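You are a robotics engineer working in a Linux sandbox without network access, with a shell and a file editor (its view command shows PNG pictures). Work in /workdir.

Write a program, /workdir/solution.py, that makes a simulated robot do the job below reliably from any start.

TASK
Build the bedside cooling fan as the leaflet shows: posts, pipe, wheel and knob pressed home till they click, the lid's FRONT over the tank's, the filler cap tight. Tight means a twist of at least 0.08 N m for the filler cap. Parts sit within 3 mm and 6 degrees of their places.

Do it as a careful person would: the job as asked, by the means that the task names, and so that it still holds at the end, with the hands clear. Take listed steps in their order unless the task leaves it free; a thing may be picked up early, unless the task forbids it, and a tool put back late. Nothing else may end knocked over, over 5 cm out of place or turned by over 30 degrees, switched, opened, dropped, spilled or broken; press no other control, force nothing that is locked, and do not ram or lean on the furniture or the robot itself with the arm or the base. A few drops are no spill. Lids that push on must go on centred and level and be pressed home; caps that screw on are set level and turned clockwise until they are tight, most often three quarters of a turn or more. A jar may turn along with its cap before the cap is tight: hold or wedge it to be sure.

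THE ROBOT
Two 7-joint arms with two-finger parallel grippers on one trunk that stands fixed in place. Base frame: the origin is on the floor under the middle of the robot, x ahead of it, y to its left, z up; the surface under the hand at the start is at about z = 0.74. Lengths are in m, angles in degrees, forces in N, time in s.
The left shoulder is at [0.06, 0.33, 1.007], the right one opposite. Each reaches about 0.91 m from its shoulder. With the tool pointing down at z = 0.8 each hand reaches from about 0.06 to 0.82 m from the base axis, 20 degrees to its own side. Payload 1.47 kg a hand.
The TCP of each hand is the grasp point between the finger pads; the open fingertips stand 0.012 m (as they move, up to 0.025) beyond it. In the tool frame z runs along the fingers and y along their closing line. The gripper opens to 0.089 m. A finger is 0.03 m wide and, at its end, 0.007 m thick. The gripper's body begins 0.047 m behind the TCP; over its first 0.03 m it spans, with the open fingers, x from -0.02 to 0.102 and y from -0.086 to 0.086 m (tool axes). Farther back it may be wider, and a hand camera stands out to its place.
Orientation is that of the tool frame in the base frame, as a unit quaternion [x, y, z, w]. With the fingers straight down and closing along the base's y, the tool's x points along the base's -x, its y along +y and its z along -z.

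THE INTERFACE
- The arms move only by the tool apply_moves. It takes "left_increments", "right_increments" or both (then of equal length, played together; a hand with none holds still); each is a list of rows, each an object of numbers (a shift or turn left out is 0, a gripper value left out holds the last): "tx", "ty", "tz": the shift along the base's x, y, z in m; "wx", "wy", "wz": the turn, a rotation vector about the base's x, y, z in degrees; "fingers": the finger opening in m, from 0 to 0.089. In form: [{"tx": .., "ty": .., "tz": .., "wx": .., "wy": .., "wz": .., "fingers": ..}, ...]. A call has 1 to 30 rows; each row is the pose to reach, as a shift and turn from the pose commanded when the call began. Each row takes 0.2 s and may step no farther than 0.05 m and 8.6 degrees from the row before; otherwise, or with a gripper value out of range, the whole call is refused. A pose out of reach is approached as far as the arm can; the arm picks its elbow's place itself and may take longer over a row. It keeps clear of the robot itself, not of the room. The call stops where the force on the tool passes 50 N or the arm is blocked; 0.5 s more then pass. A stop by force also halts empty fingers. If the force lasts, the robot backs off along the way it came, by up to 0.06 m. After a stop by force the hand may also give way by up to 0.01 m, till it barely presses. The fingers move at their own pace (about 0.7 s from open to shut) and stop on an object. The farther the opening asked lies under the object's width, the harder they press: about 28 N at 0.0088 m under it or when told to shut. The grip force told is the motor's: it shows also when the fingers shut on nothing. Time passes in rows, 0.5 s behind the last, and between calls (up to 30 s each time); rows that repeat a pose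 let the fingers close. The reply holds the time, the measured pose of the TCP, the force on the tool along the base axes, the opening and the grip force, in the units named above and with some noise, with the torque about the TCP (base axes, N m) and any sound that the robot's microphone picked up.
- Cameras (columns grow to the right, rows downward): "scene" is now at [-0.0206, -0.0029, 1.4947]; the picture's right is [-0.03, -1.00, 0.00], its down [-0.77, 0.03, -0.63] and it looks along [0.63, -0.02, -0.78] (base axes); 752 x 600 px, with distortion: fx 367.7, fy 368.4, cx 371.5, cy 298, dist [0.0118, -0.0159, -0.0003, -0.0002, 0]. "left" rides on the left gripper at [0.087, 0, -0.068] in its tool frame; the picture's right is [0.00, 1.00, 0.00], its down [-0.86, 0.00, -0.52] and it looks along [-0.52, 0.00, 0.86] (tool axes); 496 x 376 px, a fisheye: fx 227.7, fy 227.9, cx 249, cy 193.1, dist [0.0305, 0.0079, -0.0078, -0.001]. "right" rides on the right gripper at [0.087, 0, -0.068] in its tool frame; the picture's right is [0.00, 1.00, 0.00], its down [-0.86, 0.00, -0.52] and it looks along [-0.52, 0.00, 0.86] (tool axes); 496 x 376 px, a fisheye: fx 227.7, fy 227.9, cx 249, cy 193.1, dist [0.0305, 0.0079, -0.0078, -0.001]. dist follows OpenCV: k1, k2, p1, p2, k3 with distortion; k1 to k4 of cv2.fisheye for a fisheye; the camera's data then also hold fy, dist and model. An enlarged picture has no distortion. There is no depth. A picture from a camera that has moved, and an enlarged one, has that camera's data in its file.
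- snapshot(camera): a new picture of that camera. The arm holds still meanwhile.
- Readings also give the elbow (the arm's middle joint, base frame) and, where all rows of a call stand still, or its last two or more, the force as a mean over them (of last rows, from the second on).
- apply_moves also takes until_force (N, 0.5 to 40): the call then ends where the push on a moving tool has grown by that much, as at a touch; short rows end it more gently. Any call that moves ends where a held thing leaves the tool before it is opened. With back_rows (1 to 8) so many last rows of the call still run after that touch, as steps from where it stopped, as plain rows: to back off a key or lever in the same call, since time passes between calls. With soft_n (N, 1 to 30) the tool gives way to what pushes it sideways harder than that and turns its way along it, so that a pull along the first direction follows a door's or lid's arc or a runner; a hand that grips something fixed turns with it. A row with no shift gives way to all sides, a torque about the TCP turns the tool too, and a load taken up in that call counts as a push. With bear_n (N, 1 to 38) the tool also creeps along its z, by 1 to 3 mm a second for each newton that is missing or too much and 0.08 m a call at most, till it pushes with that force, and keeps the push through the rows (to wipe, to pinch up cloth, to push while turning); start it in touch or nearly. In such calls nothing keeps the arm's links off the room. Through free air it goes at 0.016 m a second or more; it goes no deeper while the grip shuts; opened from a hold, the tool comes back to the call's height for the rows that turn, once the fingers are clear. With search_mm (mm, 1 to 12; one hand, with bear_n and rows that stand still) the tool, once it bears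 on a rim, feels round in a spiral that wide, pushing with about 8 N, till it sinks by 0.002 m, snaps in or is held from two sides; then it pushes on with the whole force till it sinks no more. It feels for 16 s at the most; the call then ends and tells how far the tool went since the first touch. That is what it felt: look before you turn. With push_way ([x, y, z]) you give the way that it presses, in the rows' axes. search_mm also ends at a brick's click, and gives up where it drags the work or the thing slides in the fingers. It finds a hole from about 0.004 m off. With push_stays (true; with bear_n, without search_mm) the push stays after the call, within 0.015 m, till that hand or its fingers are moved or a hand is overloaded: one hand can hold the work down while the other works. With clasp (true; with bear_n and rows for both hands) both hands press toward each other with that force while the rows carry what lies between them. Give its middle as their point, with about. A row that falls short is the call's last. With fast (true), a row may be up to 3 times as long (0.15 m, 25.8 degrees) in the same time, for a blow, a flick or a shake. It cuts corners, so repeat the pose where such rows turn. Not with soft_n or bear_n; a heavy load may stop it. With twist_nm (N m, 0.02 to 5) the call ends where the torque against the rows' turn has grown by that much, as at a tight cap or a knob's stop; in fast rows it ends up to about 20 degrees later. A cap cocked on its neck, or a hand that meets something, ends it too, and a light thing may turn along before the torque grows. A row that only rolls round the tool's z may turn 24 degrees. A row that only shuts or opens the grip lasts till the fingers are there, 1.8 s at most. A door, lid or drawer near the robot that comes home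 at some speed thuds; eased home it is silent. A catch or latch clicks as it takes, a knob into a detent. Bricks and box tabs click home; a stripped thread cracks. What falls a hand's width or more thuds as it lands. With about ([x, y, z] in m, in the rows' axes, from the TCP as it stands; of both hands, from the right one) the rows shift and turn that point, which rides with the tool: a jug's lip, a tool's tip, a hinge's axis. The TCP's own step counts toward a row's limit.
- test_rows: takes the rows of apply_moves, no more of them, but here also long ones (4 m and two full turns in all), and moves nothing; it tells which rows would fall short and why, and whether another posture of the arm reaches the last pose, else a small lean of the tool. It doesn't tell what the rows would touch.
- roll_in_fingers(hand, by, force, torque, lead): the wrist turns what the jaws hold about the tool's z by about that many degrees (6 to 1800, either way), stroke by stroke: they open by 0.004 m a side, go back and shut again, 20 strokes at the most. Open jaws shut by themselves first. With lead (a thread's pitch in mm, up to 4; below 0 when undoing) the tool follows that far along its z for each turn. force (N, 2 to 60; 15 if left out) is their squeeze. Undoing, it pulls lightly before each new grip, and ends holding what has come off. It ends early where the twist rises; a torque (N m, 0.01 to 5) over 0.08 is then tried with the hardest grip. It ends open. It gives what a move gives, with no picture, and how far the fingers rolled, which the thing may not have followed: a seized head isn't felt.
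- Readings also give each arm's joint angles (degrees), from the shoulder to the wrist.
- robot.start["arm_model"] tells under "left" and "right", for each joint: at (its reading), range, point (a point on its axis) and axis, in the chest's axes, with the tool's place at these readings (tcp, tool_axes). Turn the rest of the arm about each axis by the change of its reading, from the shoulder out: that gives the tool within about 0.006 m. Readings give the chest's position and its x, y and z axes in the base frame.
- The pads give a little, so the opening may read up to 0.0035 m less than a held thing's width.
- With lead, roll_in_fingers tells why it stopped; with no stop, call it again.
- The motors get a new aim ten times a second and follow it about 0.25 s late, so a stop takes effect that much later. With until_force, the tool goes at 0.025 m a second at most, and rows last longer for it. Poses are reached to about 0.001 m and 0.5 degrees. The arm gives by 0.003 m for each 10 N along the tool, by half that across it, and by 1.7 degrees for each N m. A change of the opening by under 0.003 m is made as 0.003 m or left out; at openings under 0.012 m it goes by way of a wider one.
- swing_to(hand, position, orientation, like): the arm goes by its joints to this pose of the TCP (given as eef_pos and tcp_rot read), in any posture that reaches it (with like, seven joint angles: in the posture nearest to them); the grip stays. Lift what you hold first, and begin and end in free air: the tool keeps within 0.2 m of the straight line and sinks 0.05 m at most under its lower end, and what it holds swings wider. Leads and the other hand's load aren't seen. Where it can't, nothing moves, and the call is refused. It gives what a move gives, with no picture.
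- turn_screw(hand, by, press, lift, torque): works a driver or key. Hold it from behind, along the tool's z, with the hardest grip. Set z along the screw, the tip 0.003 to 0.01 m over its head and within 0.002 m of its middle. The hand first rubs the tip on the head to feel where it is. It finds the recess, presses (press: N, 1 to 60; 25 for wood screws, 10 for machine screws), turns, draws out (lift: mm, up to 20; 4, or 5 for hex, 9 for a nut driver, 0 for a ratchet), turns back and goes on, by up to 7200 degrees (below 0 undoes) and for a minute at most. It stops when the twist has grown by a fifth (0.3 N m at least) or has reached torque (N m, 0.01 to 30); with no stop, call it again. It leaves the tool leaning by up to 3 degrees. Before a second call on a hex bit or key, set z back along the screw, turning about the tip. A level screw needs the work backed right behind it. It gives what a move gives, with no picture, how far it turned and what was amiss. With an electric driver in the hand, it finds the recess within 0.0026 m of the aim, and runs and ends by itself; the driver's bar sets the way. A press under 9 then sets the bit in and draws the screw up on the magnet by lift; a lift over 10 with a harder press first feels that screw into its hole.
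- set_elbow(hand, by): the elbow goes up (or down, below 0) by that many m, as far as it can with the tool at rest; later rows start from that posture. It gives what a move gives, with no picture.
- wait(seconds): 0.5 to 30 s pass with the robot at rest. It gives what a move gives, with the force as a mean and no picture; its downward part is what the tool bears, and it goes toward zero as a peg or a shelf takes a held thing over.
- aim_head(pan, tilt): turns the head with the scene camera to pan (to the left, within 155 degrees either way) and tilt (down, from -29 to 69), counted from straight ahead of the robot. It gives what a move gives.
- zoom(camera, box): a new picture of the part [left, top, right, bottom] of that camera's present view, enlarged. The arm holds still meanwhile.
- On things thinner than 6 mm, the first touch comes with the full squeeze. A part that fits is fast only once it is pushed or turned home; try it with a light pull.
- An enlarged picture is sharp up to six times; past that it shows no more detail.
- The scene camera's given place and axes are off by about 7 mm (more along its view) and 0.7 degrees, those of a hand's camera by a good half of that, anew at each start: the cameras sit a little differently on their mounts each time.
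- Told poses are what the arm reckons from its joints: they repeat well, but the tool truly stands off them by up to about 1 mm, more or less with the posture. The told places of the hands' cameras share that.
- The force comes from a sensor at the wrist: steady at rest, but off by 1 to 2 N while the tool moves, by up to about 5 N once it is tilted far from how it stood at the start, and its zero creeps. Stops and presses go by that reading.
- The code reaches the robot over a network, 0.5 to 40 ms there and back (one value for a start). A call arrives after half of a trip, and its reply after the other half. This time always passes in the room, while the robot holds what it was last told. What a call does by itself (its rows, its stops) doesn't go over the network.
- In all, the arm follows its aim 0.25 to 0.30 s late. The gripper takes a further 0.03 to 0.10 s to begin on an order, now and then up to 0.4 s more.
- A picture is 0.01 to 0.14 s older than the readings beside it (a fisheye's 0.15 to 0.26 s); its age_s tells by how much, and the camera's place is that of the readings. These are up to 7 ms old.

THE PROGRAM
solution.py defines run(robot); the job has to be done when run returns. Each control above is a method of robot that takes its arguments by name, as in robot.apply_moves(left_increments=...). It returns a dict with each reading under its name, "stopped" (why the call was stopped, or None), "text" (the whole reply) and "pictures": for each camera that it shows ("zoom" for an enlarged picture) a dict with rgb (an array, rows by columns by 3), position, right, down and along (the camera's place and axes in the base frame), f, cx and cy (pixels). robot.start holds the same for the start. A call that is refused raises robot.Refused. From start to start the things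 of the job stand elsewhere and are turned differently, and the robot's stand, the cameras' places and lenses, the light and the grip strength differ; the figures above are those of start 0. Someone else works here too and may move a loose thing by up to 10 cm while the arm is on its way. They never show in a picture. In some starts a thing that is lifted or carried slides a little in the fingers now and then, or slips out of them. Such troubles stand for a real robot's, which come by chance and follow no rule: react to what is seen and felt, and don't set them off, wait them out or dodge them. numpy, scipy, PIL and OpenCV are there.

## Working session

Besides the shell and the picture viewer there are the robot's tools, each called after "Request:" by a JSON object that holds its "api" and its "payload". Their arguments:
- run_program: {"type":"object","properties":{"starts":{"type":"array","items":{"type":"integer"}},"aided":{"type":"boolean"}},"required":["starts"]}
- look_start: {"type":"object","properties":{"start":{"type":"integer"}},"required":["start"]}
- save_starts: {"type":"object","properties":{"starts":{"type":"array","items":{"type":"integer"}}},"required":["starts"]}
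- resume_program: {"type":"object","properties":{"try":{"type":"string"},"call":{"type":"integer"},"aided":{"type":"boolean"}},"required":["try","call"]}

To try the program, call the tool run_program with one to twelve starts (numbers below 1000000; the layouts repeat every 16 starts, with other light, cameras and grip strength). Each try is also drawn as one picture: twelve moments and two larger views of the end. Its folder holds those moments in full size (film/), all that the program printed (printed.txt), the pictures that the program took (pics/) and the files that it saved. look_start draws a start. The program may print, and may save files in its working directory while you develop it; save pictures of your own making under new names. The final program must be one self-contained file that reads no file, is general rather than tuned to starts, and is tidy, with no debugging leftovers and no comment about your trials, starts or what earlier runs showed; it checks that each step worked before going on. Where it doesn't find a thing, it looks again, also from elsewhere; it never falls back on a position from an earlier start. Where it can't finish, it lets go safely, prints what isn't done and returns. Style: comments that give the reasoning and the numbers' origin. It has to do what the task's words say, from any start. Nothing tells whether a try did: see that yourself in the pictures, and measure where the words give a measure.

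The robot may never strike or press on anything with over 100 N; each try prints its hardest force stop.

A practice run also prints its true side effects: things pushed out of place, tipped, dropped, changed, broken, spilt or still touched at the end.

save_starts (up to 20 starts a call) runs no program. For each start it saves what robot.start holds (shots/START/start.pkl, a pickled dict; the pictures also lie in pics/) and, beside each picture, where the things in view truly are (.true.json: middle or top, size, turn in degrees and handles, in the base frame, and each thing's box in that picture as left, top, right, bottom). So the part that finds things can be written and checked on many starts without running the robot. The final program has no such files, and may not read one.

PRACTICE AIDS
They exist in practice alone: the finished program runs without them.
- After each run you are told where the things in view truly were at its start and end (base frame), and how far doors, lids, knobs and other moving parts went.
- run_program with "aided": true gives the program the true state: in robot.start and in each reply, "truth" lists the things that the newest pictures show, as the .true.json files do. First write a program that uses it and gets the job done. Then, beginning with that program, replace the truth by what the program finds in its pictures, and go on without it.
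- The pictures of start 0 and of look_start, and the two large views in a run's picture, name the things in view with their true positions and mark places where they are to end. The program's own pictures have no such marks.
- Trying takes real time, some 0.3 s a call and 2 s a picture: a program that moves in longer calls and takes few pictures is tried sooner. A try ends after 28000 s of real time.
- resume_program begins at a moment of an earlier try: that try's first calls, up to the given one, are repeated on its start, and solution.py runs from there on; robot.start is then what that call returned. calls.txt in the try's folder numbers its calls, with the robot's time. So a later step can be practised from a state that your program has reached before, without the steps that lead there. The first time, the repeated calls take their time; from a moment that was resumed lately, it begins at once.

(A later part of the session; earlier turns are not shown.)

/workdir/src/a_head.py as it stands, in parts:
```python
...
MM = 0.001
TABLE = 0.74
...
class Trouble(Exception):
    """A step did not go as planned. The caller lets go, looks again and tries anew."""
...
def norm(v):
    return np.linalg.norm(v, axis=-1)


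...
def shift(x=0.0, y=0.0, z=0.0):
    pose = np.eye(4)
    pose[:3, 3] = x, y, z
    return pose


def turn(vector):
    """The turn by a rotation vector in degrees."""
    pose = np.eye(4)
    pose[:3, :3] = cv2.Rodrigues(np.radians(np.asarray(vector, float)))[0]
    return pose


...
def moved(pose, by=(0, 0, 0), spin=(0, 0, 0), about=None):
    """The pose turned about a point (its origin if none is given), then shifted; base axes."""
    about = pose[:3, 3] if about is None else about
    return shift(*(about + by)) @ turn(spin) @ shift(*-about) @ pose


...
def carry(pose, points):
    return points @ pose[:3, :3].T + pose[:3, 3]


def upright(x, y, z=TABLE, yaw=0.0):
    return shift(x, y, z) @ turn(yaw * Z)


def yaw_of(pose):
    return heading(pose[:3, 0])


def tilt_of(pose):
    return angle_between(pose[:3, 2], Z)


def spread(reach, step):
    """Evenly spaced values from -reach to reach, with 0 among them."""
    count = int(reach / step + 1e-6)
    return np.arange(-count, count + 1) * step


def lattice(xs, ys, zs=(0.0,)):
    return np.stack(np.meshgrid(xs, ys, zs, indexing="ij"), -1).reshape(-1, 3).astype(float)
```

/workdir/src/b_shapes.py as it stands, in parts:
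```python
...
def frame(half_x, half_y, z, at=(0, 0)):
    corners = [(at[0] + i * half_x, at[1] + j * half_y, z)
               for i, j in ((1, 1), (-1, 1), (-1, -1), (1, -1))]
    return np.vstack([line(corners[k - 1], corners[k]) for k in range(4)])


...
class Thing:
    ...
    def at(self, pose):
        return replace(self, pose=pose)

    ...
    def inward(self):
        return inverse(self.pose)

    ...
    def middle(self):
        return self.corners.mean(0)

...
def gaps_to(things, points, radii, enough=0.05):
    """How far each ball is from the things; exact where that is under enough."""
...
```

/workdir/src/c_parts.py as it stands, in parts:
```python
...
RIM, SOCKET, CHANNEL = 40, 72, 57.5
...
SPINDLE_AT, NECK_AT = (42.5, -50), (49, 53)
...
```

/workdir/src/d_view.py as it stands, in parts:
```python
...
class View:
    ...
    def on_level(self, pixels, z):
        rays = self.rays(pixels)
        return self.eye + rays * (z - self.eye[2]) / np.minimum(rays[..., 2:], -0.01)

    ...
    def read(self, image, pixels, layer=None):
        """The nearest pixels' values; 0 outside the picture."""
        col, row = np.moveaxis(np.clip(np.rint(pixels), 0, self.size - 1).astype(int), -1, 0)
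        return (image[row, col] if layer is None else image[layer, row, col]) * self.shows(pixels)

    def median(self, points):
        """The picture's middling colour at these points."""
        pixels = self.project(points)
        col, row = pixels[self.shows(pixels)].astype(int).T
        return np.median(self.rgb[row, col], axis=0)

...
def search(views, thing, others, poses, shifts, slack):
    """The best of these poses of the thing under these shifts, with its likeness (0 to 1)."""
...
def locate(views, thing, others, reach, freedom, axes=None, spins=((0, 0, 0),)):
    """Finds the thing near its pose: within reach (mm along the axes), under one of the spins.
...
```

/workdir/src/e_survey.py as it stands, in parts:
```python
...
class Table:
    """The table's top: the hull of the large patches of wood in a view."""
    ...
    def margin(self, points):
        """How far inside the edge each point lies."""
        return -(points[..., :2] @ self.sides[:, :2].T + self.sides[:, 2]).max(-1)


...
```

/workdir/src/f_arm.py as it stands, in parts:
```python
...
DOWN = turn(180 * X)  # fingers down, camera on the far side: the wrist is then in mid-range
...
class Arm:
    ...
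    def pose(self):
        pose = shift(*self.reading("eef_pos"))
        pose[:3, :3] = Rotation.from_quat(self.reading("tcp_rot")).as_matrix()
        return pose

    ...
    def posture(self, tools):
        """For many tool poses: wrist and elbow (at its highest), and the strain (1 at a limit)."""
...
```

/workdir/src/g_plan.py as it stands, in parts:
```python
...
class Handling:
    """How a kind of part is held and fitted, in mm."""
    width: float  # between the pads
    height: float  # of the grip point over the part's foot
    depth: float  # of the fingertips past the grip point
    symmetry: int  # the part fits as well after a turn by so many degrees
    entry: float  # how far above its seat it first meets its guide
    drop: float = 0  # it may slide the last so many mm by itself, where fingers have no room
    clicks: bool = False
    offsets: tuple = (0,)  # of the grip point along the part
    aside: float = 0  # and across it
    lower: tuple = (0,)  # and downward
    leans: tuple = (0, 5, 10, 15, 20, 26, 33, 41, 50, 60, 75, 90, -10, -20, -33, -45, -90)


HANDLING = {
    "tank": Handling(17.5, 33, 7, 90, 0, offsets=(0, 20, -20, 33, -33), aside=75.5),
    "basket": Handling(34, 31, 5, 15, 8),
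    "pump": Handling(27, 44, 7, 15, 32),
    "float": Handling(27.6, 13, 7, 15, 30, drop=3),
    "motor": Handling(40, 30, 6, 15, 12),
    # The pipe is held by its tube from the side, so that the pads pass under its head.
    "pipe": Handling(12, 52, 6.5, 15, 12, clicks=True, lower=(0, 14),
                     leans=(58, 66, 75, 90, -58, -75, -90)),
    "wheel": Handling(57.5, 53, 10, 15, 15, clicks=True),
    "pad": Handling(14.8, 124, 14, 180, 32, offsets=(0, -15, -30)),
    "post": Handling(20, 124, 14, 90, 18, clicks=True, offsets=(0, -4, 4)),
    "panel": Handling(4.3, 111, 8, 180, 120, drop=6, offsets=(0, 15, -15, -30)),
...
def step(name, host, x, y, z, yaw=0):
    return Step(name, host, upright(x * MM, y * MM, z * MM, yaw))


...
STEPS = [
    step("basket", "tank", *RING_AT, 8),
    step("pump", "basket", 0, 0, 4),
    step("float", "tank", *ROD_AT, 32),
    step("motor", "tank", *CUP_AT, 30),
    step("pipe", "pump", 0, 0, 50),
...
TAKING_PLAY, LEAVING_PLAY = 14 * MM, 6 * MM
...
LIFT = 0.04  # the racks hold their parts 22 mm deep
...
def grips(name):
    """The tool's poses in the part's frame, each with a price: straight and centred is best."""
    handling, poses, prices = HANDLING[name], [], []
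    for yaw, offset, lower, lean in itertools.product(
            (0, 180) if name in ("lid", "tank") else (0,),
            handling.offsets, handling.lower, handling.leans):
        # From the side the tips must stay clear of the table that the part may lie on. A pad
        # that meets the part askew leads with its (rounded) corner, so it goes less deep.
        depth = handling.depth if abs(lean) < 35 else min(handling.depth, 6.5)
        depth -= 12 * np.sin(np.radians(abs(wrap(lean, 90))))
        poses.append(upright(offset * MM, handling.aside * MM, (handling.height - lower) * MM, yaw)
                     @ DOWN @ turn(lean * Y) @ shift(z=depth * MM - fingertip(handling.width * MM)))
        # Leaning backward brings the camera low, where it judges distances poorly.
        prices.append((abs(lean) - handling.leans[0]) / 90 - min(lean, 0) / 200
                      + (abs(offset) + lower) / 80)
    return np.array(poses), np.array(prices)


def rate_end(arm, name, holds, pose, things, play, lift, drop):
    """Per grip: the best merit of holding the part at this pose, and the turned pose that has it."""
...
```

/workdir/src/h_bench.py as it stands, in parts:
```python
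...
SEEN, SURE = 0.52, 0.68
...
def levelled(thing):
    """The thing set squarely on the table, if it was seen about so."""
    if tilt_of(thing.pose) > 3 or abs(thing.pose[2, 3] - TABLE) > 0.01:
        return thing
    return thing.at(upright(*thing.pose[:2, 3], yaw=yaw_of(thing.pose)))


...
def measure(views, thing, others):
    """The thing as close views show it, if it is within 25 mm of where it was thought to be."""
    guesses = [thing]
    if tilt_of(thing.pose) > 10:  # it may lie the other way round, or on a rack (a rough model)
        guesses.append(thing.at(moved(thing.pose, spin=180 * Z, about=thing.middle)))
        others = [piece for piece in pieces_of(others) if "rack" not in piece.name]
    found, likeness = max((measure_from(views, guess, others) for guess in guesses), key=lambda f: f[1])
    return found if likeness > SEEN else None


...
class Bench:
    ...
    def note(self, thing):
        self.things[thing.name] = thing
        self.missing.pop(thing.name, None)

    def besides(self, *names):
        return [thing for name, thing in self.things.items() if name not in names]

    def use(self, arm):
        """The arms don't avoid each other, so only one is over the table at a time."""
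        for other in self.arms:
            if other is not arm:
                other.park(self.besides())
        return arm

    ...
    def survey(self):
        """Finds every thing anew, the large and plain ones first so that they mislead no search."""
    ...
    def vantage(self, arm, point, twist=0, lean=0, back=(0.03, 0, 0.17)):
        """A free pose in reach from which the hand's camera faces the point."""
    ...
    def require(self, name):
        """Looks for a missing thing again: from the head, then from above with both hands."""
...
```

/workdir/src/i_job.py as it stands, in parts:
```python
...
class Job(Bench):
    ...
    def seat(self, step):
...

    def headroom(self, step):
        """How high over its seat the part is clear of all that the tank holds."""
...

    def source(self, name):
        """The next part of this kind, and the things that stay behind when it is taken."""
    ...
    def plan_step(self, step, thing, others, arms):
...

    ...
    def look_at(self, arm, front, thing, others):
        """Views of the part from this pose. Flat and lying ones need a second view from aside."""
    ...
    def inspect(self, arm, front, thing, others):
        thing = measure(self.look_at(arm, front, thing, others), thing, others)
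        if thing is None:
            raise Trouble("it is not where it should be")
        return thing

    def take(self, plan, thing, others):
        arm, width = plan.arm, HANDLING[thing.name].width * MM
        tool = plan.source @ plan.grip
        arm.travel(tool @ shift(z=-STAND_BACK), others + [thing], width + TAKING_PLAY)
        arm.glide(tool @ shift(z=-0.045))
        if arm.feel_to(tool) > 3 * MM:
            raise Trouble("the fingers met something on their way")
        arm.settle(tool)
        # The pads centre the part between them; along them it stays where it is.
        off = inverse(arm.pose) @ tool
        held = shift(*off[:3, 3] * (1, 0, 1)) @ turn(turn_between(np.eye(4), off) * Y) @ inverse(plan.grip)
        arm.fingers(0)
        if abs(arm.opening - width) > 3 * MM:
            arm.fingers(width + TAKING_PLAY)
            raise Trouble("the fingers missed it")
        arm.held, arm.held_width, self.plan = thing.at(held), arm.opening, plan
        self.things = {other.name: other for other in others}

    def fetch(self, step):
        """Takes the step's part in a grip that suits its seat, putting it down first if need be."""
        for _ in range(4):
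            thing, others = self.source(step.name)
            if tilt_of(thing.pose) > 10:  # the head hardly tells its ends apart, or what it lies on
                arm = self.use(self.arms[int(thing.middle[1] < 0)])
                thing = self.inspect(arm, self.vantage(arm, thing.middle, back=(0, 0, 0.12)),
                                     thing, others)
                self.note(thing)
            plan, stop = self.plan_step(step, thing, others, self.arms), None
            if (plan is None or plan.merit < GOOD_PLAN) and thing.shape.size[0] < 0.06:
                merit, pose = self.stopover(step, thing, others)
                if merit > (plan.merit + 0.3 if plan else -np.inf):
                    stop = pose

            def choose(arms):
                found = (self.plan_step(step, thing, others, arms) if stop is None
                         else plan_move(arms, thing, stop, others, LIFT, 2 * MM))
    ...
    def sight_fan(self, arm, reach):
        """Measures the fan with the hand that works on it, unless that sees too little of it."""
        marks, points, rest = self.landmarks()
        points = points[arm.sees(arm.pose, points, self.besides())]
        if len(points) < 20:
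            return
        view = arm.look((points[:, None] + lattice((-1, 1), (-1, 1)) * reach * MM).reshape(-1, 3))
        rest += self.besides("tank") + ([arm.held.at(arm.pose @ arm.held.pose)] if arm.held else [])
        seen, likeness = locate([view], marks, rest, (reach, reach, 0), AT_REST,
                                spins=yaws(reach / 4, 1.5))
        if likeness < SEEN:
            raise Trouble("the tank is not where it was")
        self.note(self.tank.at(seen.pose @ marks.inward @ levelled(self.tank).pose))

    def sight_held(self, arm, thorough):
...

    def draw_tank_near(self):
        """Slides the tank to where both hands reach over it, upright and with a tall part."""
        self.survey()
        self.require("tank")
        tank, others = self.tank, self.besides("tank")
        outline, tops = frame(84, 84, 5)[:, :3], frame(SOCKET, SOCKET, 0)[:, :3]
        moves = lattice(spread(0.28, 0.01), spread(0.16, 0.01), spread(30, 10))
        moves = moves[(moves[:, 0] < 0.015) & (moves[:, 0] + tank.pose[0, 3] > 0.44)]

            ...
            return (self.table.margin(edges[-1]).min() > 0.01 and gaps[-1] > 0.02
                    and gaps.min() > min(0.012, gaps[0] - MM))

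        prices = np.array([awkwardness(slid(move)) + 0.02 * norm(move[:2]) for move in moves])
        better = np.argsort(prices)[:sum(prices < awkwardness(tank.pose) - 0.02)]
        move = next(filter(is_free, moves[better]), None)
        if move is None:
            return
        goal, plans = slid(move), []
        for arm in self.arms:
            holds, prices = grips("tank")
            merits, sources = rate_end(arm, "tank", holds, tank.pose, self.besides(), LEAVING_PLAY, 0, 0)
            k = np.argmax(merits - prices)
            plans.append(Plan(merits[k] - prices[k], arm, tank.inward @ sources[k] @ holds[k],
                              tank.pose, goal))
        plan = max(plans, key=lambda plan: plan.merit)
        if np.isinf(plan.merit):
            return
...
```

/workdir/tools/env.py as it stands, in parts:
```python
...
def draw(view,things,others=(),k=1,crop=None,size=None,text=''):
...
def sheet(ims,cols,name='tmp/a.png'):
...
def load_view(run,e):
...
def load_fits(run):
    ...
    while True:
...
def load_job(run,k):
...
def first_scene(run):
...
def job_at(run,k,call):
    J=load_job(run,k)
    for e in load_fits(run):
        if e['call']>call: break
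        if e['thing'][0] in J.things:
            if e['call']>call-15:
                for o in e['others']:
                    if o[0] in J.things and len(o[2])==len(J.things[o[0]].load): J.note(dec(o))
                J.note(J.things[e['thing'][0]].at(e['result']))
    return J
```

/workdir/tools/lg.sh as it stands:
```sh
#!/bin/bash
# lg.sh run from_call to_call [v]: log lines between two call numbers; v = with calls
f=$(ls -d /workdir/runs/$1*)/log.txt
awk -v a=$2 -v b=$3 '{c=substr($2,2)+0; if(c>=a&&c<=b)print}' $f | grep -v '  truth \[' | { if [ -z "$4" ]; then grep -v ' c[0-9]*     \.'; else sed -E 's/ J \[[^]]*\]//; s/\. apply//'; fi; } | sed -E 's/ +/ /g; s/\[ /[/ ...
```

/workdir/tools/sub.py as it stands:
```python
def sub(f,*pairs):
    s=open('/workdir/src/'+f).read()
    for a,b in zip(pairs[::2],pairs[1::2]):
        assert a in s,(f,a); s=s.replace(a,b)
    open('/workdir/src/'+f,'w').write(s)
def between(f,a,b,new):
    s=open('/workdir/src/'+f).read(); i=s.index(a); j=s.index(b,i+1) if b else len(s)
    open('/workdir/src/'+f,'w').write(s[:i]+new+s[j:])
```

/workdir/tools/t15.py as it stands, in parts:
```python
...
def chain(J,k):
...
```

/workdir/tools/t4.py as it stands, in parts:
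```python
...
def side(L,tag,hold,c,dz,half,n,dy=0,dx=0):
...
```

View /workdir/tmp/a.png

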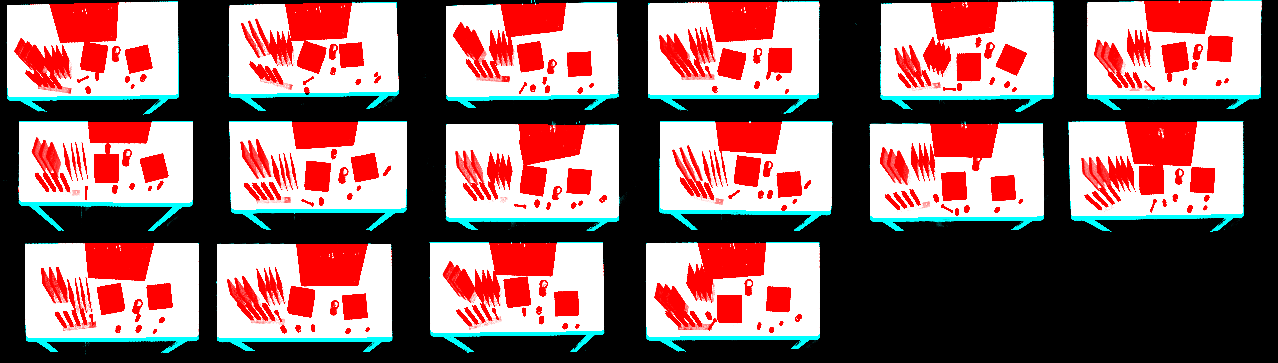

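```bash
cd /workdir && cat > tools/t17.py <<'E'
from env import *
def show(J,k):
    st=STEPS[k]; thing,others=J.source(st.name); h=HANDLING[st.name]; n=len(h.leans); print(st.name,h.leans,thing.middle/MM)
    P,_=grips(st.name)
    for arm in J.arms:
        print(arm.side,'src\n',rate_end(arm,st.name,P,thing.pose,others,TAKING_PLAY,LIFT,0)[0].reshape(-1,n)[:2])
        print(arm.side,'dst\n',rate_end(arm,st.name,P,J.seat(st),others,LEAVING_PLAY,J.headroom(st),0)[0].reshape(-1,n)[:1])
J=job_at('017_start23',4,176); show(J,4); r=J.things['post rack']; print(r.pose[:3,3]/MM,yaw_of(r.pose),carry(r.inward@J.things['pipe'].pose,np.array([[0,0,0],[0,0,.038],[0,0,.052],[0,0,.091]]))/MM)
e=[e for e in load_fits('017_start23') if e['n']==53][0]
sheet([draw(load_view('017_start23',v),[J.things['pipe'],r]) for v in e['views']],2)
J=job_at('017_start30',6,306); show(J,6)
E
python3 tools/t17.py
```

```text
pipe (58, 66, 75, 90, -58, -75, -90) [448.28 172.85 750.81]
left src
 [[-inf -inf -inf -inf -inf -inf -inf]
 [-inf -inf -inf -inf -inf -inf -inf]]
left dst
 [[0.89 0.86 0.83 0.63 0.97 0.39 -inf]]
right src
 [[-inf -inf -inf -inf -inf -inf -inf]
 [-inf -inf -inf -inf -inf -inf -inf]]
right dst
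 [[0.89 0.87 0.85 0.52 0.97 0.45 -inf]]
[431.44 309.43 740.  ] -90.80669091823175 [[102.22  48.86   9.76]
 [130.71  23.72  10.63]
 [141.2   14.46  10.96]
 [170.44 -11.33  11.85]]
pad (0, 5, 10, 15, 20, 26, 33, 41, 50, 60, 75, 90, -10, -20, -33, -45, -90) [724.83 435.19 815.  ]
left src
 [[ 0.55  0.9   0.99  1.    1.    0.99  0.98  0.93  0.88  0.69 -0.17  -inf  0.47  0.56  0.72  0.88  -inf]
 [ 0.76  0.96  1.    1.    1.    0.99  0.98  0.93  0.88  0.85  0.36  -inf  0.45  0.54  0.7   0.87  -inf]]
left dst
 [[-inf -inf -inf -inf -inf -inf -inf -inf -inf -inf -inf -inf -inf -inf -inf -inf -inf]]
right src
 [[-inf -inf -inf -inf -inf -inf -inf -inf -inf -inf -inf -inf -inf -inf -inf -inf -inf]
 [-inf -inf -inf -inf -inf -inf -inf -inf -inf -inf -inf -inf -inf -inf -inf -inf -inf]]
right dst
 [[-inf -inf 0.36 0.74 0.92 0.99 0.98 0.97 0.95 0.88 0.72 0.53 0.36 0.65 0.74 0.84 -inf]]
```

View /workdir/tmp/a.png

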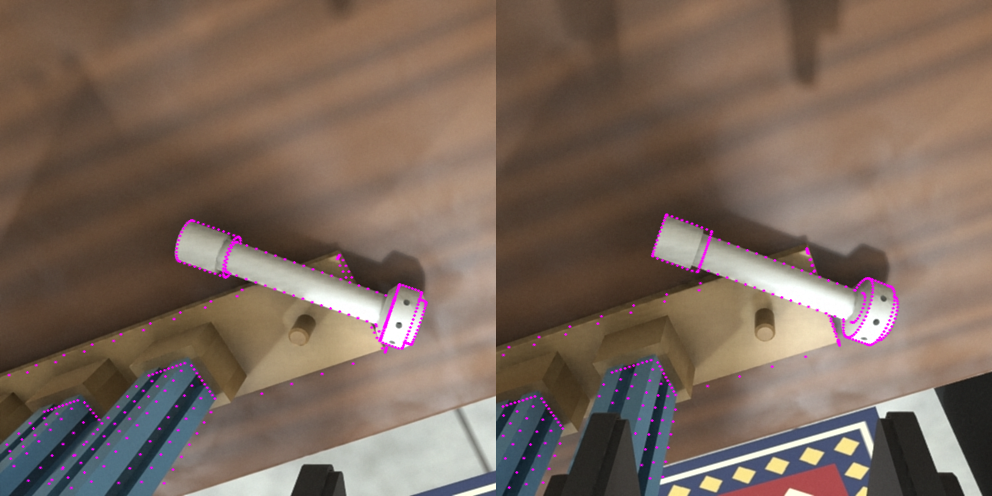

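```bash
cd /workdir && cat > /tmp/p.py <<'E'
import sys; sys.path.insert(0,'tools')
from sub import *
sub('g_plan.py','''    lower: tuple = (0,)  # and downward
''','''    makeshifts: tuple = ((0, 0),)  # where it lies badly: so much nearer its foot, so much less deep
''','''clicks=True, lower=(0, 14),
                     leans=(58, 66, 75, 90, -58, -75, -90)),''','''clicks=True, leans=(58, 66, 75, 90, -58, -75, -90),
                     makeshifts=((0, 0), (0, 3.5), (18, 0), (18, 3.5), (40, 3.5))),''',
'''clicks=True, offsets=(0, -4, 4)),''','''clicks=True, offsets=(0, -4, 4),
                     makeshifts=((0, 0), (30, 0), (70, 0))),''',
'''for yaw, offset, lower, lean in''','''for yaw, offset, (lower, less), lean in''',
'''handling.lower, handling.leans):
''','''handling.makeshifts, handling.leans):
        if lower and abs(lean) < 55:  # the part's top would meet the palm
            continue
''','min(handling.depth, 6.5)','min(handling.depth, 6.5) - less','(abs(offset) + lower) / 80)','(abs(offset) + lower) / 80 + less / 10)')
between('i_job.py','    def draw_tank_near(','        goal, plans = slid','''    def handier_place(self):
        """Where to slide the tank so that the hands reach over it best, or None if it stands well."""
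        tank, others = self.tank, self.besides("tank")
        moves = np.vstack([np.zeros(3), lattice(np.arange(-0.28, 0.02, 0.01), spread(0.16, 0.02),
                                                spread(30, 15))])

        def slid(move):
            return moved(tank.pose, (*move[:2], 0), move[2] * Z)

        def is_free(move):
            edges = np.array([carry(slid(share * move), frame(84, 84, 5)[:, :3])
                              for share in np.linspace(0, 1, 9)])
            if self.table.margin(edges[-1]).min() < 0:
                return False
            gaps = gaps_to(others, edges, 0, 0.03).min(1)
            return gaps[-1] > 0.02 and gaps.min() > min(0.012, gaps[0] - MM)

        def effort(arm, tools, prices=0):
            """Per move: that of the easiest of these poses (in the tank's frame), as in rate_end."""
            strain = arm.posture((poses[:, None] @ tools).reshape(-1, 4, 4))[2].reshape(len(poses), -1)
            return (0.6 * np.maximum(strain, 0) ** 3 + 3 * (strain > 0.9) + prices).min(1)

        # The hardest poses are those with a panel over the posts, and that upright over the cap.
        poses, efforts = np.array([slid(move) for move in moves]), []
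        holds, prices = (column[:8] for column in grips("panel"))
        bringer = self.arms[int(self.things["panel rack"].pose[1, 3] < tank.pose[1, 3])]
        for yaw in range(0, 360, 90):
            over = turn(yaw * Z) @ shift(0, SOCKET * MM, 0.185)
            efforts.append(np.minimum(*(effort(bringer, over @ turn(flip * Z) @ holds, prices)
                                        for flip in (0, 180))))
        caps = np.array([upright(*np.array(NECK_AT) * MM, 0.27, yaw) @ DOWN for yaw in (0, 120, 240)])
        efforts.append(np.minimum(*(effort(arm, caps) for arm in self.arms)))
        prices = np.sum(efforts, axis=0) + norm(moves * (0.5, 0.5, 0.003))
        better = np.argsort(prices)[:sum(prices < prices[0] - 0.1)]
        return next((slid(move) for move in moves[better] if is_free(move)), None)

    def draw_tank_near(self):
        self.survey()
        self.require("tank")
        self.require("panel rack")
        tank, others = self.tank, self.besides("tank")
''')
sub('i_job.py','''        goal, plans = slid(move), []
''','''        goal, plans = self.handier_place(), []
        if goal is None:
            return
''',
'''            if tilt_of(thing.pose) > 10:  # the head hardly tells its ends apart, or what it lies on
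                arm = self.use(self.arms[int(thing.middle[1] < 0)])
                thing = self.inspect(arm, self.vantage(arm, thing.middle, back=(0, 0, 0.12)),
                                     thing, others)
                self.note(thing)
''','''            if tilt_of(thing.pose) > 10:
                self.study(thing)
                thing, others = self.source(step.name)
''',
'''    def take(''','''    def study(self, thing):
        """Looks closely at a lying part: the head hardly tells its ends apart, or what it lies on."""
        arm, others = self.use(self.arms[int(thing.middle[1] < 0)]), self.besides(thing.name)
        views = self.look_at(arm, self.vantage(arm, thing.middle, back=(0, 0, 0.12)), thing, others)
        for rack in others:
            if "rack" in rack.name and gaps_to([rack], thing.corners, 0).min() < 0.02:
                rack, likeness = locate(views, rack, [thing], (8, 8, 0), (4, 4, 0.3, 0.1, 0.1, 0.7))
                if likeness > SEEN:
                    self.note(levelled(rack))
        self.note(measure(views, thing, self.besides(thing.name)))

    def take(''',
'''        thing = measure(self.look_at(arm, front, thing, others), thing, others)
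        if thing is None:
            raise Trouble("it is not where it should be")
        return thing
''','''        return measure(self.look_at(arm, front, thing, others), thing, others)
''')
sub('h_bench.py','''    return found if likeness > SEEN else None
''','''    if likeness < SEEN:
        raise Trouble("it is not where it should be")
    return found
''')
E
python3 /tmp/p.py && cat > tools/t17.py <<'E'
from env import *
exec(open('tools/t15.py').read().split("J=load_job")[0])
J=job_at('017_start23',4,176); e=[e for e in load_fits('017_start23') if e['n']==53][0]; V=[load_view('017_start23',v) for v in e['views']]
r,l=locate(V,J.things['post rack'],[J.things['pipe']],(8,8,0),(4, 4, 0.3, 0.1, 0.1, 0.7)); print(l,r.pose[:3,3]/MM,yaw_of(r.pose)); J.note(levelled(r))
T=Table(first_scene('017_start23')); print('edge margin',T.margin(V[0].on_level(np.array([[495,398.],[270,492]]),TABLE))/MM)
chain(J,4)
for run in sorted(glob.glob('runs/01[567]*/state06.txt')):
    run=run.split('/')[1]; J=load_job(run,6); J.table=Table(first_scene(run)); t0=time.time(); g=J.handier_place(); t1=time.time()-t0; a=J.tank.pose
    if g is not None: J.note(J.tank.at(g))
    o=[]
    for st in STEPS[6:]:
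        t,others=J.source(st.name); p=J.plan_step(st,t,others,J.arms); o.append('%s%.1f'%(p.arm.side[0],p.merit) if p else 'NONE'); s=J.seat(st)
        J.things={x.name:x for x in others}; J.note(replace(J.tank,load=(*J.tank.load,t.at(J.tank.inward@s))))
    print(run,a[:2,3],'%.0f'%yaw_of(a),'->',J.tank.pose[:2,3],'%.0f'%yaw_of(J.tank.pose),'%.1fs'%t1,*o)
E
python3 tools/t17.py
```

```text
0.69360024 [433.3  308.75 739.86] -90.86257337939784
edge margin [-24.35 -37.1 ]
  at [0.45 0.17 0.75] tilt 89 head -132 direct 0.86
   DEV stopover 1.75 19 1.66 1.76 1.79
   move left 0.97 lean 58 25.5s
  at [ 0.46 -0.09  0.75] tilt 87 head -130 direct 1.76
015_start17 [0.65 0.08] -100 -> [0.53 0.12] -100 0.2s l2.0 l2.0 l2.0 l1.7 l1.8 l2.0 l2.0 l1.8 l1.8 l1.8 l2.0 r1.8 r2.0 l2.0
015_start20 [0.68 0.06] -110 -> [0.5  0.08] -95 0.2s l1.7 l1.8 l1.8 l1.7 l1.8 l2.0 l2.0 l1.7 l1.7 l1.7 l1.9 r1.9 r2.0 r2.0
015_start25 [0.65 0.01] -82 -> [0.48 0.03] -82 0.2s l2.0 l1.9 l1.9 l1.7 l1.8 l2.0 l2.0 l1.8 l1.8 l1.8 l2.0 r1.9 r2.0 r2.0
015_start28 [0.59 0.1 ] -104 -> [0.52 0.1 ] -104 0.2s l2.0 l2.0 l2.0 l1.7 l1.7 l2.0 l2.0 l1.7 l1.8 l1.8 l1.9 r1.9 r1.9 r1.9
016_start18 [0.7  0.09] -83 -> [0.52 0.09] -83 0.2s l1.7 l1.9 l1.9 l1.7 l1.8 l2.0 l2.0 l1.7 l1.8 l1.8 l2.0 r1.8 r2.0 r1.9
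016_start19 [0.57 0.12] 179 -> [0.53 0.12] 179 0.2s l2.0 l2.0 l2.0 l1.8 l1.7 l2.0 l2.0 l1.7 l1.7 l1.7 l1.9 r1.8 r1.9 l2.0
016_start28 [0.59 0.1 ] -104 -> [0.52 0.1 ] -104 0.2s l2.0 l2.0 l2.0 l1.7 l1.7 l2.0 l2.0 l1.7 l1.8 l1.8 l1.9 r1.9 r1.9 r1.9
016_start30 [ 0.71 -0.  ] -89 -> [ 0.59 -0.02] -89 1.6s l1.2 l1.7 l1.9 r1.4 l1.6 l1.8 l2.0 l1.2 l1.5 l1.7 l1.9 r1.8 r2.0 r1.9
017_start21 [ 0.58 -0.06] -89 -> [ 0.48 -0.02] -89 1.2s l2.0 l2.0 l2.0 r1.7 l1.8 l2.0 l2.0 l1.7 l1.7 l1.8 l1.9 r2.0 r2.0 r2.0
017_start30 [ 0.71 -0.  ] -89 -> [ 0.59 -0.02] -89 1.7s l1.2 l1.7 l1.9 r1.4 l1.6 l1.8 l2.0 l1.1 l1.5 l1.7 l1.9 r1.8 r2.0 r1.9
017_start38 [ 0.64 -0.  ] -99 -> [0.5  0.06] -99 0.2s l2.0 l2.0 l2.0 l1.7 l1.8 l2.0 l2.0 l1.8 l1.8 l1.8 l2.0 r1.9 r2.0 r2.0
017_start40 [ 0.7  -0.01] -97 -> [0.53 0.03] -97 1.0s l1.8 l2.0 l2.0 r1.6 l1.7 l2.0 l2.0 l1.6 l1.7 l1.8 l1.9 r1.9 r2.0 r2.0
017_start42 [0.59 0.02] -87 -> [0.5  0.06] -87 0.2s l1.9 l2.0 l2.0 l1.7 l1.8 l2.0 l2.0 l1.7 l1.7 l1.7 l1.9 r1.9 r2.0 r2.0
017_start43 [0.62 0.13] -89 -> [0.53 0.13] -89 0.2s l2.0 l2.0 l2.0 l1.7 l1.8 l2.0 l2.0 l1.8 l1.8 l1.8 l2.0 r1.8 r2.0 r1.8
017_start45 [ 0.65 -0.04] -80 -> [ 0.49 -0.04] -80 1.7s l1.9 l1.9 l2.0 r1.7 l1.8 l2.0 l2.0 l1.7 l1.6 l1.8 l2.0 r1.9 r2.0 r2.0
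017_start47 [0.63 0.12] -100 -> [0.53 0.12] -100 0.2s l2.0 l2.0 l2.0 l1.7 l1.8 l2.0 l2.0 l1.7 l1.8 l1.8 l1.9 r1.8 r2.0 l2.0
```

```bash
cd /workdir; tools/lg.sh 017_start42 218 221 v | head -6;  tools/lg.sh 017_start42 236 238 v | head -5; tools/lg.sh 017_start43 240 242 v | head -5; tools/lg.sh 017_start43 248 271 v | grep -vE 'locate.*(12, 12, 0)|find' ; tools/lg.sh 017_start21 738 741 v | head -7; tools/lg.sh 017_start21 756 759 v | head -7
```

```text
 396.9 c218 r 1 [748.1 -140. 807.1] F [0.2, 0.3, -0.1] T [-0.03, 0.01, 0.0] w 56.40 
 398.5 c219 r 5 [747.5 -140.2 846.9] F [0.3, 0.2, -0.9] T [-0.02, 0.01, 0.0] w 56.40 
 398.5 c219 deliver
 399.8 c220 r 14 [747.4 -140. 928.6] F [0.3, 0.1, -0.2] T [0.0, 0.02, 0.01] w 0.00 in row 4 (right hand): the held thing left the tool 
 399.8 c220 !!! TROUBLE it has slipped out of the fingers
 399.8 c220 back_off
 440.5 c236 r 5 [760.7 -136.1 847.4] F [0.5, 0.3, -0.6] T [-0.02, 0.04, 0.01] w 56.00 
 440.5 c236 deliver
 442.9 c237 r 14 [701.2 -74.7 982.5] F [0.3, 0.4, 0.1] T [-0.04, 0.04, 0.0] w 0.00 in row 8 (right hand): the held thing left the tool {'heard': 'thud'}
 442.9 c237 !!! TROUBLE it has slipped out of the fingers
 442.9 c237 back_off
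 458.9 c240 l 5 [630.1 -66. 846.7] F [0.2, 0.3, -0.5] T [-0.05, 0.05, -0.01] w 58.10 
 458.9 c240 deliver
 460.4 c241 l 13 [630.4 -66.7 947.9] F [0.2, -0.4, -0.3] T [0.05, 0.03, 0.0] w 0.00 in row 4 (left hand): the held thing left the tool 
 460.4 c241 !!! TROUBLE it has slipped out of the fingers
 460.4 c241 back_off
 487.7 c249 r 16 [564.9 -289.2 1100.] F [0.8, -0.3, 0.0] T [0.04, 0.11, 0.0] w 88.90 
 491.4 c250 r 16 [667.6 -22.5 918.9] F [0.6, -0.2, -0.1] T [0.04, 0.08, 0.01] w 88.90 
 494.3 c253 r 6 [694.5 -92.5 889.3] F [0.6, -0.4, -0.2] T [0.06, 0.08, 0.01] w 88.90 
 495.4 c255 locate#89 wheel (25, 25, 0) L 0.73 [0.77 0.56] d [-2.54 0.84 -0.5] [-0. -0.01 -0.28] at [662.75 -80.13 768.82] 1.6s
 495.4 c255 locate#90 wheel (5, 5, 6) L 0.73 [0.78 0.55] d [-0.5 -0.08 -1.49] [-0.54 -1.38 0.4] at [662.18 -80.41 767.02] 3.2s
 495.4 c255 locate#91 wheel (25, 25, 0) L 0.75 [0.8 0.59] d [-2.57 0.95 -0.52] [-0. -0.01 -0.25] at [721.42 -102.89 768.81] 0.5s
 495.4 c255 locate#92 wheel (5, 5, 6) L 0.74 [0.81 0.59] d [-0.2 -0.67 -2.27] [0.15 0.38 -0.24] at [721.17 -103.68 766.82] 2.4s
 505.4 c256 r 24 [645.2 7.4 868.5] F [0.4, -0.2, 0.0] T [0.02, 0.04, 0.01] w 88.90 
 508.1 c259 r 5 [616.8 -62.8 838.8] F [0.4, -0.1, -0.2] T [0.02, 0.03, 0.01] w 88.90 
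 509.3 c261 locate#93 wheel (25, 25, 0) L 0.54 [0.64 0.38] d [1.83 0.23 1.42] [0.01 0.03 -0.24] at [722.95 -103.58 768.22] 1.3s
 509.3 c261 locate#94 wheel (5, 5, 6) L 0.54 [0.64 0.38] d [-0.28 0.06 1.48] [0.08 0.2 -0.2] at [722.63 -103.62 768.18] 3.7s
 509.3 c261 locate#95 wheel (25, 25, 0) L 0.67 [0.75 0.55] d [1.93 0.17 1.3] [0. -0. 0.22] at [664.45 -80.53 768.12] 0.6s
 509.3 c261 locate#96 wheel (5, 5, 6) L 0.67 [0.77 0.55] d [-0.59 0.29 1.74] [0.33 0.84 -0.4] at [663.94 -80.04 769.06] 4.2s
 509.3 c261 take wheel right merit 0.09 lean -90.00 [14.93 0. 53.]
 515.9 c262 r 10 [713.5 -99.7 853.5] F [0.4, -0.4, -0.1] T [0.06, 0.06, 0.01] w 70.70 
 516.8 c263 r 2 [713.3 -99.6 828.3] F [1.0, 0.1, 0.0] T [-0.01, 0.14, 0.01] w 70.70 
 519.8 c264 r 12 u [713.5 -100.2 784.1] F [0.7, -0.2, 0.1] T [0.03, 0.09, 0.02] w 70.70 
 520.5 c265 r 1 [713.4 -98.9 782.6] F [0.3, -0.1, -0.5] T [0.03, 0.05, 0.0] w 70.70 
 521.3 c266 r 1 [713.5 -100.1 783.6] F [0.3, -0.2, -0.3] T [0.02, 0.03, 0.01] w 70.70 
 523.0 c267 r 1 [713.5 -100.1 783.7] F [0.3, -0.2, -0.2] T [0.02, 0.03, 0.0] w 57.70 
 524.6 c268 r 5 [713.5 -100.3 824.2] F [0.1, -0.3, -1.0] T [0.04, 0.0, 0.0] w 57.70 
 524.6 c268 deliver
 527.6 c269 r 25 [632.6 -16.8 967.6] F [1.0, -1.3, -0.5] T [0.1, 0.03, 0.09] w 0.00 in row 13 (right hand): the held thing left the tool {'heard': 'thud'}
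 527.6 c269 !!! TROUBLE it has slipped out of the fingers
 527.6 c269 back_off
 529.4 c270 r 6 [602.7 -10.9 1006.6] F [0.9, -0.1, -0.7] T [0.0, 0.03, -0.01] w 0.00 
 529.4 c270 survey
 534.0 c271 r 20 [559.3 -353.7 1100.9] F [0.5, -0.2, -0.5] T [0.0, 0.04, 0.0] w 0.00 
1227.8 c738 r 1 [644.4 -380.8 789.9] F [0.2, 0.1, -0.3] T [-0.03, 0.03, 0.0] w 28.60 
1228.8 c739 r 1 [644.6 -380.4 790.1] F [-0.3, 0.1, -0.6] T [-0.14, 0.0, -0.05] w 13.90 
1230.3 c740 r 5 [645.2 -379.7 830.8] F [0.4, 0.3, -0.9] T [-0.04, 0.07, -0.01] w 0.00 in row 5 (right hand): the held thing left the tool 
1230.3 c740 !!! TROUBLE it has slipped out of the fingers
1230.3 c740 back_off
1232.0 c741 r 6 [644.9 -379.8 881.4] F [0.5, 0.1, -0.7] T [-0.02, 0.08, 0.0] w 0.00 
1232.0 c741 survey
1255.4 c756 r 1 [644.7 -379.3 790.5] F [0.1, 0.5, -0.3] T [-0.16, 0.02, 0.02] w 13.90 
1256.9 c757 r 5 [645.3 -379.6 830.6] F [0.1, 0.3, -2.6] T [-0.05, 0.04, 0.0] w 13.90 
1256.9 c757 deliver
1259.0 c758 r 20 [636.9 -336.9 971.7] F [0.1, 0.1, -0.6] T [-0.02, 0.02, 0.0] w 0.00 in row 7 (right hand): the held thing left the tool {'heard': 'thud'}
1259.0 c758 !!! TROUBLE it has slipped out of the fingers
1259.0 c758 back_off
1260.5 c759 r 5 [636. -336.3 1021.9] F [0.2, 0.4, -0.6] T [-0.07, 0.04, -0.01] w 0.00 
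```

```bash
cd /workdir
cat > tools/stats.py <<'E'
import sys,glob,re,collections,numpy as np
L=collections.defaultdict(list); C=collections.defaultdict(list); ev=[]
for d in sorted(sum((glob.glob(f'/workdir/runs/{r}*') for r in sys.argv[1:]),[])):
    s=d.split('/')[-1].replace('_start','/'); fmax=0
    for l in open(d+'/log.txt'):
        if m:=re.search(r'STEP (\d+) (\w+)',l): st=m[2]
        elif m:=re.search(r'locate#(\d+) ([a-z ]+) (\(.*?\)) L ([\d.]+)',l): L[m[2],m[3].replace(' ','')].append((float(m[4]),s+'#'+m[1]))
        elif m:=re.search(r'(c\d+) feel ([1-9]\d*) ',l): ev.append(f'{s} {m[1]} {st} feel{m[2]}')
        elif m:=re.search(r'confirm (\w+) ([\d.]+) \[(.*?)\]',l): v=np.array(m[3].split(),float); C[m[1]].append((np.hypot(*v[:2]),v[2]))
        elif m:=re.search(r'(c\d+) !!! (.*)',l): ev.append(f'{s} {m[1]} {st} {m[2][8:40]}')
        elif m:=re.search(r'(c\d+) .* F \[(.*?)\]',l):
            f=np.array(m[2].split(','),float)
            if np.hypot(*f[:2])>9 or f[2]>45 or f[2]<-7: ev.append(f'{s} {m[1]} {st} F{f.round()}')
print(' | '.join(f'{k[0]}{k[1]} min {min(v)[0]} {min(v)[1]} med {np.median([x[0] for x in v]):.2f}' for k,v in sorted(L.items()) if min(v)[0]<0.6 and k[1] not in('(25,25,0)','(6,0,12)')))
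print(' | '.join(f'{k} xy {max(x[0] for x in v):.1f} z {max(x[1] for x in v):.1f}' for k,v in C.items()))
print(' | '.join(ev))
E
python3 tools/stats.py 017 | cut -c1-2500
```

```text
basket(12,12,0) min 0.09 017/43#30 med 0.10 | grille(0,5,12) min 0.59 017/47#154 med 0.66 | grille(4,5,0) min 0.55 017/45#149 med 0.66 | motor(0,0,12) min 0.57 017/38#45 med 0.74 | motor(12,12,0) min 0.56 017/32#11 med 0.58 | panel(0,0,12) min 0.49 017/21#167 med 0.72 | panel(0,5,12) min 0.54 017/21#171 med 0.76 | panel(4,5,0) min 0.55 017/45#142 med 0.65 | pipe(5,5,6) min 0.49 017/30#73 med 0.63 | pump(12,12,0) min 0.47 017/32#4 med 0.54 | pump(6,6,6) min 0.59 017/43#51 med 0.71 | wheel(0,0,12) min 0.52 017/38#65 med 0.60 | wheel(12,12,0) min 0.1 017/21#80 med 0.63 | wheel(5,5,6) min 0.54 017/43#94 med 0.73 | wheel(6,6,6) min 0.55 017/43#112 med 0.60
basket xy 0.9 z 0.4 | pump xy 1.0 z 1.6 | float xy 0.6 z 1.1 | motor xy 1.5 z 1.7 | pad xy 2.0 z -0.2 | panel xy 0.4 z 0.3 | grille xy 0.4 z 0.1 | lid xy 1.4 z 0.8 | cap xy 0.6 z 0.9 | wheel xy 1.8 z 0.9
017/21 c256 wheel the fingers missed it | 017/21 c604 panel feel1 | 017/21 c740 lid it has slipped out of the finger | 017/21 c758 lid it has slipped out of the finger | 017/21 c832 knob feel1 | 017/21 c841 knob feel2 | 017/21 c849 knob feel3 | 017/23 c176 pipe no grip suits both its place and | 017/23 c212 pipe no grip suits both its place and | 017/23 c228 pipe no grip suits both its place and | 017/23 c244 pipe no grip suits both its place and | 017/23 c260 pipe no grip suits both its place and | 017/23 c276 pipe no grip suits both its place and | 017/30 c56 basket the fingers missed it | 017/30 c306 pad no grip suits both its place and | 017/30 c312 pad no grip suits both its place and | 017/30 c318 pad no grip suits both its place and |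 017/30 c324 pad no grip suits both its place and | 017/30 c330 pad no grip suits both its place and | 017/30 c336 pad no grip suits both its place and | 017/32 c31 basket the tank is nowhere to be seen | 017/32 c66 basket the tank is nowhere to be seen | 017/32 c101 basket the tank is nowhere to be seen | 017/32 c136 basket the tank is nowhere to be seen | 017/32 c171 basket the tank is nowhere to be seen | 017/32 c206 basket the tank is nowhere to be seen | 017/38 c177 motor feel1 | 017/38 c299 pad F[-10.   1.   5.] | 017/42 c220 wheel it has slipped out of the finger | 017/42 c237 wheel it has slipped out of the finger | 017/42 c625 panel feel1 | 017/42 c632 panel feel2 | 017/42 c640 panel feel3 | 017/42 c647 panel feel4 | 017/42 c656 panel feel5 | 017/42 c663 panel feel6 | 017/42 c670 panel feel7 | 017/42 c676 panel feel8 | 017/42 c690 panel feel9 | 017/42 c696 panel feel10 | 017/42 c702 panel feel11 | 017/42 c710 panel feel12 | 017/42 c720 panel feel13 | 017/43 c56 basket the fingers missed it | 017/43 c241 wheel it has slipped out of the finger | 017/43 c269 wheel it has slipped out of the finger
```

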